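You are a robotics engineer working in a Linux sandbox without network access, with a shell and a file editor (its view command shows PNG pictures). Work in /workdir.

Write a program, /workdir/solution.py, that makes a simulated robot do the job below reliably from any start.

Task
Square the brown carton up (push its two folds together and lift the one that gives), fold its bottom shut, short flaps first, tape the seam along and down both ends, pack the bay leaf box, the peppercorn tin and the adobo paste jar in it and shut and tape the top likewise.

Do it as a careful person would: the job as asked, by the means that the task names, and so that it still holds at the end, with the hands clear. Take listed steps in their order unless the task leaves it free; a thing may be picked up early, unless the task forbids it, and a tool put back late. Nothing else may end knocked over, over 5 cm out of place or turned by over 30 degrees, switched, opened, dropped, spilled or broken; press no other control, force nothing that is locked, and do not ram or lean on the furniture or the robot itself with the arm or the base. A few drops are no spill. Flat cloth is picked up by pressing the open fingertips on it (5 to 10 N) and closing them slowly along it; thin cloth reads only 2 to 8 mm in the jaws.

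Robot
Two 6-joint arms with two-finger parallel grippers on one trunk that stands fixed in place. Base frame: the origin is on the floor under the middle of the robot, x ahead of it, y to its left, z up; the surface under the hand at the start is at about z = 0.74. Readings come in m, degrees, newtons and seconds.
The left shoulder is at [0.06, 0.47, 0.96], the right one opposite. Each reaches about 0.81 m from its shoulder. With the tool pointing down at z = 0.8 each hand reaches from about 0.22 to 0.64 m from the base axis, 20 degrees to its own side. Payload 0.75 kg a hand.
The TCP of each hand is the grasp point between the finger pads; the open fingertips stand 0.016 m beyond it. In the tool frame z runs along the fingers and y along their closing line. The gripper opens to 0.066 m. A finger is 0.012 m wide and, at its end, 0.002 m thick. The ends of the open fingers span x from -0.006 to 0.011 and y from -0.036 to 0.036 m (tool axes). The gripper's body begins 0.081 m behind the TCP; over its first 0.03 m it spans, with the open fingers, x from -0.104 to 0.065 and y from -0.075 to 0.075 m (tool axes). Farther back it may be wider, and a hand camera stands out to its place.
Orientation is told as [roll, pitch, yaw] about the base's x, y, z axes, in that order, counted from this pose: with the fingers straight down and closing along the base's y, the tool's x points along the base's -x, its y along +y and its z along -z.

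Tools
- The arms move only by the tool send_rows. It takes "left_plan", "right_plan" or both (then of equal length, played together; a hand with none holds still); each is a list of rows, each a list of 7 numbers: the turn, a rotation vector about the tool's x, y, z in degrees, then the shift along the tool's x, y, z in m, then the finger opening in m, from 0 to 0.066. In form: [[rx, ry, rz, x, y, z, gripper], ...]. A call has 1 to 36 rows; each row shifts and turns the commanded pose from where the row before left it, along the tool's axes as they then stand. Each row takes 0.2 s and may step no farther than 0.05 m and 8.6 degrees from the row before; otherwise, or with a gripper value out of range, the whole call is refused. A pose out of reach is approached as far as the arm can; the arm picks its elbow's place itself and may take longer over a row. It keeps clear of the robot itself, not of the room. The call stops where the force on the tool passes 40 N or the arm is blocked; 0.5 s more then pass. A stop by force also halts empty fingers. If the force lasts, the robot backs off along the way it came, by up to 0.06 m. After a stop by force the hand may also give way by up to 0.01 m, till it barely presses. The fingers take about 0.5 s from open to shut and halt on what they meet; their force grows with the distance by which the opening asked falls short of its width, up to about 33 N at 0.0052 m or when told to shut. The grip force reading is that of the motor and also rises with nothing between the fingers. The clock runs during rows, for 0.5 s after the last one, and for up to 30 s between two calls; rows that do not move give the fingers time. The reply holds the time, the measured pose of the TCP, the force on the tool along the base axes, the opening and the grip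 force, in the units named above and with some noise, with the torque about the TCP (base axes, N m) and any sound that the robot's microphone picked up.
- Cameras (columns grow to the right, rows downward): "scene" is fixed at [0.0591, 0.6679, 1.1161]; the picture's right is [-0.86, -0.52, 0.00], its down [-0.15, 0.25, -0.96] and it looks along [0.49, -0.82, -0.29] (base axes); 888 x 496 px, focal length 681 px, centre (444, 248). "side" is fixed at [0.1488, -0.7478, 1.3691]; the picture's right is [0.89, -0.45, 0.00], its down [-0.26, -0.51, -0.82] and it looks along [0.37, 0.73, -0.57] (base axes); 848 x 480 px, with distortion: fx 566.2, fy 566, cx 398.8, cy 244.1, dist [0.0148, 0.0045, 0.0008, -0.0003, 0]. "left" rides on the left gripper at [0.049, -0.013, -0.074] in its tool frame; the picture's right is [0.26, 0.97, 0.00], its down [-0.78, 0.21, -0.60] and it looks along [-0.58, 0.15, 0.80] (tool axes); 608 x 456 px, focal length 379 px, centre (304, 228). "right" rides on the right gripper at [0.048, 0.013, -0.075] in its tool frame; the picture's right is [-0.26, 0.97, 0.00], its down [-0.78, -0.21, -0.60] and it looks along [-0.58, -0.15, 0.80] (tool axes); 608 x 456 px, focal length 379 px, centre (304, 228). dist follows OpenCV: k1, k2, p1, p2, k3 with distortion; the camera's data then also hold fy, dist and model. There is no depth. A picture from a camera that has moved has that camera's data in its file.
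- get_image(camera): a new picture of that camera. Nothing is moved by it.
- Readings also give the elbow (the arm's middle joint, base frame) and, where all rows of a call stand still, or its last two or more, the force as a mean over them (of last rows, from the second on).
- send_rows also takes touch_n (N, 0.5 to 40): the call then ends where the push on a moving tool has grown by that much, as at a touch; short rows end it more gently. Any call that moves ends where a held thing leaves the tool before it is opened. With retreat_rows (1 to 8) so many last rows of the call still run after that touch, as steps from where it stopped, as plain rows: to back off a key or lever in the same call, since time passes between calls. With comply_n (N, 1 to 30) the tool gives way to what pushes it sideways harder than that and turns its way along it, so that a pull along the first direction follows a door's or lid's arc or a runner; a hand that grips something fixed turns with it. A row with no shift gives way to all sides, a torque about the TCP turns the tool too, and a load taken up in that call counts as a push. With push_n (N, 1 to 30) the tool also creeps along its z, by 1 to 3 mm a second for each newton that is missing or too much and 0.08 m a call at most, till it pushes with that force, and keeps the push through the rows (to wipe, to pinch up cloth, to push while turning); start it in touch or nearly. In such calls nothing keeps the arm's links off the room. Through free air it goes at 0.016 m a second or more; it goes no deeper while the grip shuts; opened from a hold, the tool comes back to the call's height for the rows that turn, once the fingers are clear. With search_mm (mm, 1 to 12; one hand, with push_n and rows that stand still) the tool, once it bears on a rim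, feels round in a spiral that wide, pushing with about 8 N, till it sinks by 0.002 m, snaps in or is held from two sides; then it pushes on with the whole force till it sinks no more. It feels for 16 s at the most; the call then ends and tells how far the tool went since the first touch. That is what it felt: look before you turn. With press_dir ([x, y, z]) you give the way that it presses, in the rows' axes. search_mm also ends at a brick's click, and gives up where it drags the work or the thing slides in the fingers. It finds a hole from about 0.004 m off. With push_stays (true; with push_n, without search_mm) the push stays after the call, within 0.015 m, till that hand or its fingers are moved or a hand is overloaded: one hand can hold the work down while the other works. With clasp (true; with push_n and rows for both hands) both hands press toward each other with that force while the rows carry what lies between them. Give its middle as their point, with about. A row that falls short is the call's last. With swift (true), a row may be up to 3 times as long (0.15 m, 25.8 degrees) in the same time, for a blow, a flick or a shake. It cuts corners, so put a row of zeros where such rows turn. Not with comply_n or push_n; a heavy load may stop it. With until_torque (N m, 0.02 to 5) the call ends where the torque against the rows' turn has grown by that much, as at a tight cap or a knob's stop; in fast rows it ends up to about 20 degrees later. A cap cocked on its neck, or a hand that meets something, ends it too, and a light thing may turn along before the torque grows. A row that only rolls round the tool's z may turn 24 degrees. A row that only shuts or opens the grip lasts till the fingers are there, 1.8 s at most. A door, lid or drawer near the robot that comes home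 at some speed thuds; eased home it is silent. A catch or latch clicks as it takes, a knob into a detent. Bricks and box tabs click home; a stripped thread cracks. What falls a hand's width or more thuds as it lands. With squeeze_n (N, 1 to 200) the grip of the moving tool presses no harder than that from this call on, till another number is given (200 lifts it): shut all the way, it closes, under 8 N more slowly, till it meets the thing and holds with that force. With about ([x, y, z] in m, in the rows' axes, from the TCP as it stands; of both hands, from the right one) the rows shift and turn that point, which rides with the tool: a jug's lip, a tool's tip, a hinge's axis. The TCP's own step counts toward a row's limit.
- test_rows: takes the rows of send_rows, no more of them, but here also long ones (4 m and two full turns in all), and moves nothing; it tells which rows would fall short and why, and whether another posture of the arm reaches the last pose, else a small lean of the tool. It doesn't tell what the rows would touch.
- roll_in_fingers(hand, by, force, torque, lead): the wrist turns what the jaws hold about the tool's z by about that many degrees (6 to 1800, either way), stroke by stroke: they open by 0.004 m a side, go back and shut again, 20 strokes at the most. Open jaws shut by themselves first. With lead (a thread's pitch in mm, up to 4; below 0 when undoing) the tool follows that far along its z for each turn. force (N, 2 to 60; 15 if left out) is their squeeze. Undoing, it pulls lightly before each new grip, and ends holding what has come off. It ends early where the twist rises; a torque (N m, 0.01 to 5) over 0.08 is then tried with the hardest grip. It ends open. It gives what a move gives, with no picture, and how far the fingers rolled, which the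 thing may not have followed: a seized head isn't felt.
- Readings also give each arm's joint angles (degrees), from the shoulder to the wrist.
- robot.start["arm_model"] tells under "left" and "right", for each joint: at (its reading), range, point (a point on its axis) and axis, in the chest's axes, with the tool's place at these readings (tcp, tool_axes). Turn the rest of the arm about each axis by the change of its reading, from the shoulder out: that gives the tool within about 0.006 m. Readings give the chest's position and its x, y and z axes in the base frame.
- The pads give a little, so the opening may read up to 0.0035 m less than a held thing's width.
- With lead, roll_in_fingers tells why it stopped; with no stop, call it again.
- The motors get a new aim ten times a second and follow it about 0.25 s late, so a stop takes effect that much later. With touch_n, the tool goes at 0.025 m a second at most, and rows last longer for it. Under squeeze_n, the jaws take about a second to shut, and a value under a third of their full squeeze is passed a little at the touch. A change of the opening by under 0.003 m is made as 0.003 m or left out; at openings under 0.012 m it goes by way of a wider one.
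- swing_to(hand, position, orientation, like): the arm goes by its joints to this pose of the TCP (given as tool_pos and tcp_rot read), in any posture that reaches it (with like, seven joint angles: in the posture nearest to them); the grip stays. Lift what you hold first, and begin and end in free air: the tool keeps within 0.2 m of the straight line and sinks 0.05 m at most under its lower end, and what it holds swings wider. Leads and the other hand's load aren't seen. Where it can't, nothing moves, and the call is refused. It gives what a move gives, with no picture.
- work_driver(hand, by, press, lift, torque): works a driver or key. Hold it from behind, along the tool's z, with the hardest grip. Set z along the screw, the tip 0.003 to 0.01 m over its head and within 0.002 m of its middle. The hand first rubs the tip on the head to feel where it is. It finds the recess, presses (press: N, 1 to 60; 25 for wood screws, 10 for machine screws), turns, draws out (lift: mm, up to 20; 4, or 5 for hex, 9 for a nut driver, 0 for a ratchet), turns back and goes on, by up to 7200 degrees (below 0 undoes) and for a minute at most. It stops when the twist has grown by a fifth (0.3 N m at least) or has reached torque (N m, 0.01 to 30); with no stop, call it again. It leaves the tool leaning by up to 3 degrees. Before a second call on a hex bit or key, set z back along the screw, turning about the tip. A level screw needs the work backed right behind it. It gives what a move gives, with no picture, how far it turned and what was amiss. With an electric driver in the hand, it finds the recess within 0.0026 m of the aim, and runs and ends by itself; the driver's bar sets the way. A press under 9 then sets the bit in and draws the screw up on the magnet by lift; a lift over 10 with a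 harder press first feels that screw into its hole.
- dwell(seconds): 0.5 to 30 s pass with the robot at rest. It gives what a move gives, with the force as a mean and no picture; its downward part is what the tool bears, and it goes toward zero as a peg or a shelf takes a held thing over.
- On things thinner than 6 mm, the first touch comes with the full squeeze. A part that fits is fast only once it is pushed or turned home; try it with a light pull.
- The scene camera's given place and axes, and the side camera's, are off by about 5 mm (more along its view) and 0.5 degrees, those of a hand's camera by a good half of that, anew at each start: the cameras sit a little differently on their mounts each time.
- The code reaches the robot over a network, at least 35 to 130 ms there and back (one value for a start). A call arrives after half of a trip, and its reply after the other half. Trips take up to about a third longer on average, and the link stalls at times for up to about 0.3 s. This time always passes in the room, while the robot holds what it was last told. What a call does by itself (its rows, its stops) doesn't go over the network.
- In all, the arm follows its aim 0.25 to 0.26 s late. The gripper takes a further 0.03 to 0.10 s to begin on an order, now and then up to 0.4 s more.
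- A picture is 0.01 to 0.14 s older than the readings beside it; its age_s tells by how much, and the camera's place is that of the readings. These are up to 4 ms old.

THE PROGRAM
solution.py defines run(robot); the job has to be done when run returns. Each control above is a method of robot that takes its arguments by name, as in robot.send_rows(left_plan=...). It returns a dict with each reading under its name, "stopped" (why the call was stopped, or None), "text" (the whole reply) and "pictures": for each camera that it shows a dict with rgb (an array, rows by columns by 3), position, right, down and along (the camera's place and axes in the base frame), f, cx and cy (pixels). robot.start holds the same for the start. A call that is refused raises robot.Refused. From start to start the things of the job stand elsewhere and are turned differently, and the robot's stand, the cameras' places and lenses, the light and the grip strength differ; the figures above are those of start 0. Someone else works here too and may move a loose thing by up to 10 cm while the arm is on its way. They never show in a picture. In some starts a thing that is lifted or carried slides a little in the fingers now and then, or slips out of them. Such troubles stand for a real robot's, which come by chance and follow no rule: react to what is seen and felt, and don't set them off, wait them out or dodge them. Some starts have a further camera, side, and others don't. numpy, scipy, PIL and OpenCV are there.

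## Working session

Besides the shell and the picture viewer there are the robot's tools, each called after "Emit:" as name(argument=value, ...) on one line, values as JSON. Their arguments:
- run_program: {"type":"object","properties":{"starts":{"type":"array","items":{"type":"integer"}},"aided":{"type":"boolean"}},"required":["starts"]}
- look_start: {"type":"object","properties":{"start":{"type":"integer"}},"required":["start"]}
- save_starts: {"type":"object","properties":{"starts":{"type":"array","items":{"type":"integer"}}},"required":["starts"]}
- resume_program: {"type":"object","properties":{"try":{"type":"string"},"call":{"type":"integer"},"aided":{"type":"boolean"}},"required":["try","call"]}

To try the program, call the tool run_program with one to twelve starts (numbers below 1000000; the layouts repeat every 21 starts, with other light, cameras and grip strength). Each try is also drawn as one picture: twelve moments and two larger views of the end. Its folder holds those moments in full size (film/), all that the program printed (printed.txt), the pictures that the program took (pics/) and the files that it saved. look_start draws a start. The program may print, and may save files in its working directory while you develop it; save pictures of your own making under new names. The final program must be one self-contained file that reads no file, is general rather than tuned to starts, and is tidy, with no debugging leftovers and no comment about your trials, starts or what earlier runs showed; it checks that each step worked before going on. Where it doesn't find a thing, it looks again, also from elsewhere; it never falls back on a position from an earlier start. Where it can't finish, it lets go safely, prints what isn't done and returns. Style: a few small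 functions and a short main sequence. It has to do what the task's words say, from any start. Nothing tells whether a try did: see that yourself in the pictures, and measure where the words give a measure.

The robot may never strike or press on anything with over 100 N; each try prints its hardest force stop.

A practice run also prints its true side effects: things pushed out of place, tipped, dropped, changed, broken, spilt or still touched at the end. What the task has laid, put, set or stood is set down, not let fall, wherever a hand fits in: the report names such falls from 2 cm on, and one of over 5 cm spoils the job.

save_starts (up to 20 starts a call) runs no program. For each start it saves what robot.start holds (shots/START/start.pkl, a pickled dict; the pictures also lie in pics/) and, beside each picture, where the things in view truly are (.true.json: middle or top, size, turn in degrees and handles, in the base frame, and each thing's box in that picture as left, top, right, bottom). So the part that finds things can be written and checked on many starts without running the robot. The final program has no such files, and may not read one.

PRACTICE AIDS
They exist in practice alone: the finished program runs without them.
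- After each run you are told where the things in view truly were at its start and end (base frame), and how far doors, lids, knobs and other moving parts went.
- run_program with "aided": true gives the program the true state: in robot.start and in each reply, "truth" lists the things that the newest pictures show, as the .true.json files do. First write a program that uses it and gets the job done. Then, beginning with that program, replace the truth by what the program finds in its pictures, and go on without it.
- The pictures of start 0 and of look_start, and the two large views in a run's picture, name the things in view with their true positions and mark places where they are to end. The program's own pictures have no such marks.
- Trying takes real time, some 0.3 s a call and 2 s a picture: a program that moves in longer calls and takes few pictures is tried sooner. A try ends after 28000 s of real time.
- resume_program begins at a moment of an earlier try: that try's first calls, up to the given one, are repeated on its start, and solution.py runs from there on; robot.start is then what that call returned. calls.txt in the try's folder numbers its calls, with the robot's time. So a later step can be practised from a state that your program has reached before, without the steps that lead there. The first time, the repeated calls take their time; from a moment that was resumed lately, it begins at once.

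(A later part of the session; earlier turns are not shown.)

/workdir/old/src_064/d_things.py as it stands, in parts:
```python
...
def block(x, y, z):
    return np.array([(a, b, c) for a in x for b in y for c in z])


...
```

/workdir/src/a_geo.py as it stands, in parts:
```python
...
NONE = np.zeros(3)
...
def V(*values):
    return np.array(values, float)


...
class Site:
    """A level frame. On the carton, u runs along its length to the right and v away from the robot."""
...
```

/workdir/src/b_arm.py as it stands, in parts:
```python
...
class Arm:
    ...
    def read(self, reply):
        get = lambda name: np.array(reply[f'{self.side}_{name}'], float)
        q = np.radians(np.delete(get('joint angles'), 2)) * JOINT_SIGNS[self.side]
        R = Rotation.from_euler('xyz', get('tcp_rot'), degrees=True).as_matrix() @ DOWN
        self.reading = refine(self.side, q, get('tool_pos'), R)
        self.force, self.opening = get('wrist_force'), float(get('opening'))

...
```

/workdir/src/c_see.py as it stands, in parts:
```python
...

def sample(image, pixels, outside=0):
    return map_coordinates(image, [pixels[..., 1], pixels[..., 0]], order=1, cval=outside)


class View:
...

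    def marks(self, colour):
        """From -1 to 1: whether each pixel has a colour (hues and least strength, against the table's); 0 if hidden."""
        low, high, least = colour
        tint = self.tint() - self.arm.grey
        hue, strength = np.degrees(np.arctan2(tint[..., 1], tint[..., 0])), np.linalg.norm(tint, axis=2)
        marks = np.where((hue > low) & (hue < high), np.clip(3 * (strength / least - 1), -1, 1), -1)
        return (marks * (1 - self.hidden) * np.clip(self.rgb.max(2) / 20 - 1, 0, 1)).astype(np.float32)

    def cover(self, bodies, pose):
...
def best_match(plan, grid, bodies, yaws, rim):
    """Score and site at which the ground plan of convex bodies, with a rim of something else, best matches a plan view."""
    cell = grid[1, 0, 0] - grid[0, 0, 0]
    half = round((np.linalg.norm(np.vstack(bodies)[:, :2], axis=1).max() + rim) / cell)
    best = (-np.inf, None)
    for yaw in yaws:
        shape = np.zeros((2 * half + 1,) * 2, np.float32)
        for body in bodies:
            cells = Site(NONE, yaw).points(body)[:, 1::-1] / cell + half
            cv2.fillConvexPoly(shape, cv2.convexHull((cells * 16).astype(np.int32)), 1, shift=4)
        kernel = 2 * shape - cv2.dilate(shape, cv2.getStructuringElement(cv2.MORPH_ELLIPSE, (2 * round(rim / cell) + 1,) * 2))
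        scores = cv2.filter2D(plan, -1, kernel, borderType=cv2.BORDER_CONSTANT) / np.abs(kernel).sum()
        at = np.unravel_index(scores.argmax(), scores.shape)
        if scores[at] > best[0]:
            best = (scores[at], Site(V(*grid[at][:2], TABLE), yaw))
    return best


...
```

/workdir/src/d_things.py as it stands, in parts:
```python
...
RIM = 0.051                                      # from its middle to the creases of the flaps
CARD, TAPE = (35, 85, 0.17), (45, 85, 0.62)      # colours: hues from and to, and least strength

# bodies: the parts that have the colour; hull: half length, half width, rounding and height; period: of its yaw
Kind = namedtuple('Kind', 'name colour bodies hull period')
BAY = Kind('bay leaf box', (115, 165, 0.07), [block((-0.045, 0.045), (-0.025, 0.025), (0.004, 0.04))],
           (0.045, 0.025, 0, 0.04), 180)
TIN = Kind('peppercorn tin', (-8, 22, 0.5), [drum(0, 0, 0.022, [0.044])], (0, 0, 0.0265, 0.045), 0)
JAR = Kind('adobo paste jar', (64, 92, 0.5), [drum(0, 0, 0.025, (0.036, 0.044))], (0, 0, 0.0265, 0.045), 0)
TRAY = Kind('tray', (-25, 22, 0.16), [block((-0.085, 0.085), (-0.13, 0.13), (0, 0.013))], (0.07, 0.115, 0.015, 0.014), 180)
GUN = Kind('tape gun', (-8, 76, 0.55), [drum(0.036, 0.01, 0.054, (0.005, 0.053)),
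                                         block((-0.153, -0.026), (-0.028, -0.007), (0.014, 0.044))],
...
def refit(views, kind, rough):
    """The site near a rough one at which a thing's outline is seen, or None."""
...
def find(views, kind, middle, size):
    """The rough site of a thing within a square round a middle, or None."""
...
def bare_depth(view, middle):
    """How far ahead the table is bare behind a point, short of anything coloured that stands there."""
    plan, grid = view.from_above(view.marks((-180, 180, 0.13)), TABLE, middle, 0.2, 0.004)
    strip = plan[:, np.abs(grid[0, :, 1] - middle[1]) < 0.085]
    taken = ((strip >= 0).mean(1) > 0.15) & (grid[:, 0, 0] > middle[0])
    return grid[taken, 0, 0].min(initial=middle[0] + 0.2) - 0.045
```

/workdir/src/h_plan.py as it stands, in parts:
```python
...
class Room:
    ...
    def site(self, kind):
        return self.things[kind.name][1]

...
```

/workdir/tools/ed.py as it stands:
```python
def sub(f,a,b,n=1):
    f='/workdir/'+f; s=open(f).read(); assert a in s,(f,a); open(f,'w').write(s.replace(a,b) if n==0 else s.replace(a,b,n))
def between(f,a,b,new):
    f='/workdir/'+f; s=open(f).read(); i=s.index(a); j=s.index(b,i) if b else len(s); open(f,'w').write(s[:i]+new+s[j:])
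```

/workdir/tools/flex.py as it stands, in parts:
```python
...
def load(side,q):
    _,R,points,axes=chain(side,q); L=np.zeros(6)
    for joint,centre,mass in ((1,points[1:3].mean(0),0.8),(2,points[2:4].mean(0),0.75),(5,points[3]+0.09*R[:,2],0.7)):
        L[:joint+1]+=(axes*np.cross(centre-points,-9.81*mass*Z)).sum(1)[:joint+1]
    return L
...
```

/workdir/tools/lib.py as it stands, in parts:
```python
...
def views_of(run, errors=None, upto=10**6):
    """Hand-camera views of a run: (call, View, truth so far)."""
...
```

View /workdir/view/a.png

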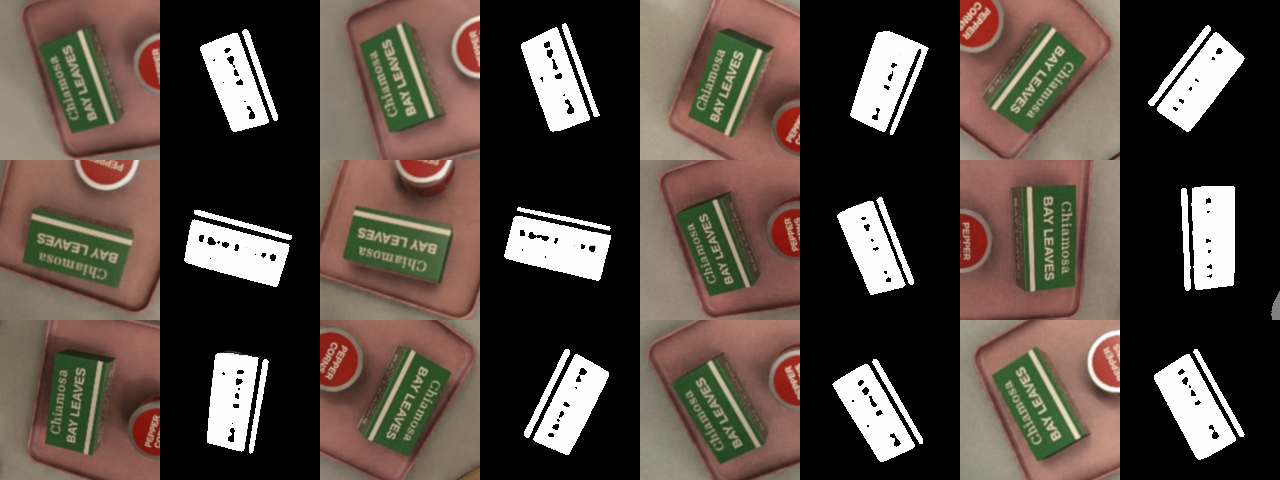

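```bash
cd /workdir; python3 - <<'E'
exec(open('tools/ed.py').read())
sub('src/c_see.py','''    def marks(self, colour):
        """From -1 to 1: whether each pixel has a colour (hues and least strength, against the table's); 0 if hidden."""
        low, high, least = colour
''','''    def marks(self, colour):
        """From -1 to 1: whether each pixel has a colour; 0 where it is hidden or dark."""
        low, high, least, bridge = colour
''')
sub('src/c_see.py','''        return (marks * (1 - self.hidden) * np.clip(self.rgb.max(2) / 20 - 1, 0, 1)).astype(np.float32)
''','''        marks = cv2.morphologyEx(marks.astype(np.float32), cv2.MORPH_CLOSE, disc(bridge))
        return marks * (1 - self.hidden) * np.clip(self.rgb.max(2) / 20 - 1, 0, 1)
''')
sub('src/c_see.py','''def sample(image''','''def disc(radius):
    return cv2.getStructuringElement(cv2.MORPH_ELLIPSE, (2 * radius + 1,) * 2)


def sample(image''')
sub('src/c_see.py','cv2.getStructuringElement(cv2.MORPH_ELLIPSE, (2 * round(rim / cell) + 1,) * 2)','disc(round(rim / cell))')
sub('src/d_things.py','''CARD, TAPE = (35, 85, 0.17), (45, 85, 0.62)      # colours: hues from and to, and least strength
''','''
# Hues from and to and least strength, against the table's tint; the pixels of print that are bridged.
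Colour = namedtuple('Colour', 'low high least bridge', defaults=[0])
CARD, TAPE = Colour(35, 85, 0.17), Colour(45, 85, 0.62)
''')
for a,b in (("(115, 165, 0.07)","Colour(115, 165, 0.07, 6)"),("(-8, 22, 0.5)","Colour(-8, 22, 0.5)"),("(64, 92, 0.5)","Colour(64, 92, 0.5)"),("(-25, 22, 0.16)","Colour(-25, 22, 0.16)"),("(-8, 76, 0.55)","Colour(-8, 76, 0.55)"),("(-180, 180, 0.13)","Colour(-180, 180, 0.13)")): sub('src/d_things.py',a,b)
E
cat > /tmp/b.py <<'E'
exec(open('/workdir/tools/lib.py').read())
import re
OUT=[]
say=lambda *a:None
told=lambda k,s,t:OUT.append((s,t))
for s in (21,22,23,24,25,26,27,29,32,35,37,39):
    ck=pickle.load(open(f'runs/066_start{s}/ck_survey.pkl','rb'))
    vs=[x for x in views_of(f'066_start{s}') if x[1].arm.side=='left']
    vs=vs[12 if s==29 else 7:]; T=vs[-1][2]
    for c,v,_ in vs: v.arm.grey=ck['arms']['left']['grey']
    t=T['bay leaf box']; off=ck['state']['room'][3]['peppercorn tin'][1]-T['peppercorn tin']['centre']
    print(s,end=' ')
    for z in (0.004,0.03,0.039):
        K=BAY._replace(bodies=[block((-0.045, 0.045), (-0.025, 0.025), (z, 0.04))])
        for sel in (slice(0,2),slice(2,4)):
            views=[v for _,v,_ in vs[sel]]
            r=find(views,K,V(*t['centre'])+V(.02,.01,0),.2)
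            if not r: print('none',end=' | '); continue
            refit(views,K,r); site,txt=OUT[-1]; e=(site.place-t['centre']-off)@Site(NONE,t['yaw']).axes*1000
            print('%3.0f %3.0f %5.1f %s'%(e[0],e[1],(site.yaw-t['yaw']+90)%180-90,txt[6:10]),end=' | ')
        print('|',end='')
    print()
E
python3 /tmp/b.py
```

```text
21   1   3  -8.9 0.37 |   3  10  -0.5 0.55 | |  1   1  -0.6 0.63 |   1   1  -0.7 0.68 | |  0  -2  -0.4 0.93 |   1  -2  -0.2 0.96 | |
22  -1  -1   1.1 0.58 |  -3   7   1.1 0.47 | |  1   0   1.6 0.89 |  -0   2   0.8 0.77 | |  1  -1   1.3 0.89 |   1  -1   0.3 0.77 | |
23  -2  -0  -3.6 0.48 |  -3  -1  -0.3 0.64 | | -3   2   0.0 0.56 |  -3  -1  -0.2 0.74 | | -3   1  -0.2 0.87 |  -3  -1  -0.4 0.92 | |
24   0   3 -10.7 0.27 |  -1   4 -13.4 0.37 | |  0   2   0.4 0.60 |  -3   0  -0.3 0.63 | |  1  -2   0.6 0.91 |  -4  -3   0.4 0.90 | |
25   1  -2   0.8 0.52 |  -3   8  -0.2 0.45 | |  0   1  -0.2 0.83 |  -1   1  -0.4 0.83 | |  1  -1   0.5 0.95 |  -0  -2   0.9 0.94 | |
26  -1   2  -0.6 0.66 |  -1   1  -0.0 0.70 | | -1   2  -0.8 0.88 |  -1   1   0.0 0.82 | | -1   2  -0.4 0.90 |  -1   1  -0.0 0.88 | |
27  -1   2  -0.3 0.63 |  -2  -0   0.0 0.64 | |  0   2  -0.2 0.78 |  -0  -0   0.0 0.77 | |  1   2   0.2 0.87 |   0   0   0.5 0.81 | |
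29   0   1  -0.0 0.71 |  -1   0  -0.2 0.70 | | -2   0  -0.2 0.95 |  -1   0  -0.3 0.78 | | -2   1   0.1 0.93 |  -2   0  -0.4 0.91 | |
32   1   1  -0.1 0.79 |   1   1   0.2 0.86 | |  1   1   0.1 0.98 |   1   1   0.5 0.97 | |  1   1   0.1 1.00 |   1   1   0.4 0.90 | |
35   2   1  -0.3 0.82 |   2   1  -0.7 0.83 | |  2   1  -0.5 0.84 |   2   1  -0.4 0.84 | |  2   1  -0.5 0.97 |   2   1  -0.4 0.99 | |
37  -3  -0   1.3 0.53 |  -2  -2   1.0 0.43 | | -2   1   1.3 0.65 |  -2   2   0.9 0.62 | | -2   1   0.8 0.94 |  -2  -1   0.1 0.93 | |
39  -0   0   0.3 0.76 |  -1   1   0.4 0.81 | | -1   1   0.4 0.96 |  -1   2   0.4 0.81 | | -1   1   0.6 0.96 |  -1   2   0.4 0.88 | |
```

```bash
cd /workdir; python3 - <<'E'
exec(open('tools/ed.py').read())
sub('src/d_things.py','(-0.025, 0.025), (0.004, 0.04))]','(-0.025, 0.025), [0.04])]')
E
cat tools/plotlay.py | tail -25; python3 tools/plotlay.py; ls -t view | head -3
```

```text
        if int(f.split('start')[1].split('/')[0].split('_')[0])%21==s:
            try: L=pickle.load(open(f,'rb'))
            except Exception: continue
            if isinstance(L,list) and L and isinstance(L[0],dict) and 'rep' in L[0]:
                for e in L[:30]:
                    for t in e['rep'].get('truth',[]): T.setdefault(t['name'].replace('brown carton ',''),t)
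    return T,c,yaw
if __name__=='__main__':
  ims=[]
  for s in range(21):
    T,c,yaw=things(s); im=np.full((215,400,3),255,np.uint8); k=300
    P=lambda p:(int(200-(p[1]+0.1)*k),int(215-(p[0]-0.1)*k))
    def box(c,yaw,a,b,col):
        B=turn(Z,yaw); cv2.polylines(im,[np.array([P(V(*c[:2],0)+B@V(i*a/2,j*b/2,0)) for i,j in((1,1),(1,-1),(-1,-1),(-1,1))])],True,col,1)
    for x in (.2,.3,.4,.5,.6,.7): cv2.line(im,P((x,1)),P((x,-1)),(225,225,225))
    for y in np.arange(-.7,.6,.1): cv2.line(im,P((0,y)),P((1,y)),(225,225,225) if abs(y)>.01 else (120,120,120))
    box(c+turn(Z,yaw)@V(.075,0,0),yaw,.37,.254,(0,90,160)); box(c,yaw,.22,.101,(0,90,160))
    for n,t in T.items():
        if 'centre' in t and 'size' in t and not n.endswith(('flap','wall','carton','inside')):
            box(t['centre'],t['yaw'],*t['size'][:2],(0,0,255) if 'gun' in n else (200,0,200) if 'tray' in n else (0,0,0))
    for y in (.47,-.47): cv2.circle(im,P((.06,y)),int(.59*k),(0,180,0))
    cv2.putText(im,str(s),(3,15),0,.55,(0,0,0)); cv2.rectangle(im,(0,0),(399,214),(0,0,0)); ims.append(im)
    print(s,[n for n in T if not n.endswith(('flap','wall','carton','inside')) and n not in('bay leaf box','peppercorn tin','adobo paste jar','pink tray','leaflet','red tape gun')], [n for n in ('pink tray','leaflet','red tape gun') if n not in T])
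  ims+= [ims[0]*0+255]*3
  cv2.imwrite('/workdir/view/a.png',np.vstack([np.hstack(ims[i:i+4]) for i in range(0,24,4)]))
0 [] ['leaflet']
1 [] []
2 [] []
3 [] []
4 [] []
5 [] []
6 [] []
7 [] ['leaflet', 'red tape gun']
8 [] []
9 [] ['leaflet', 'red tape gun']
10 [] []
11 [] []
12 [] ['pink tray', 'leaflet', 'red tape gun']
13 [] ['pink tray', 'leaflet', 'red tape gun']
14 [] []
15 [] ['leaflet', 'red tape gun']
16 [] []
17 [] []
18 [] []
19 [] ['pink tray']
20 [] []
a.png
b.png
rect_004_start10.png
```

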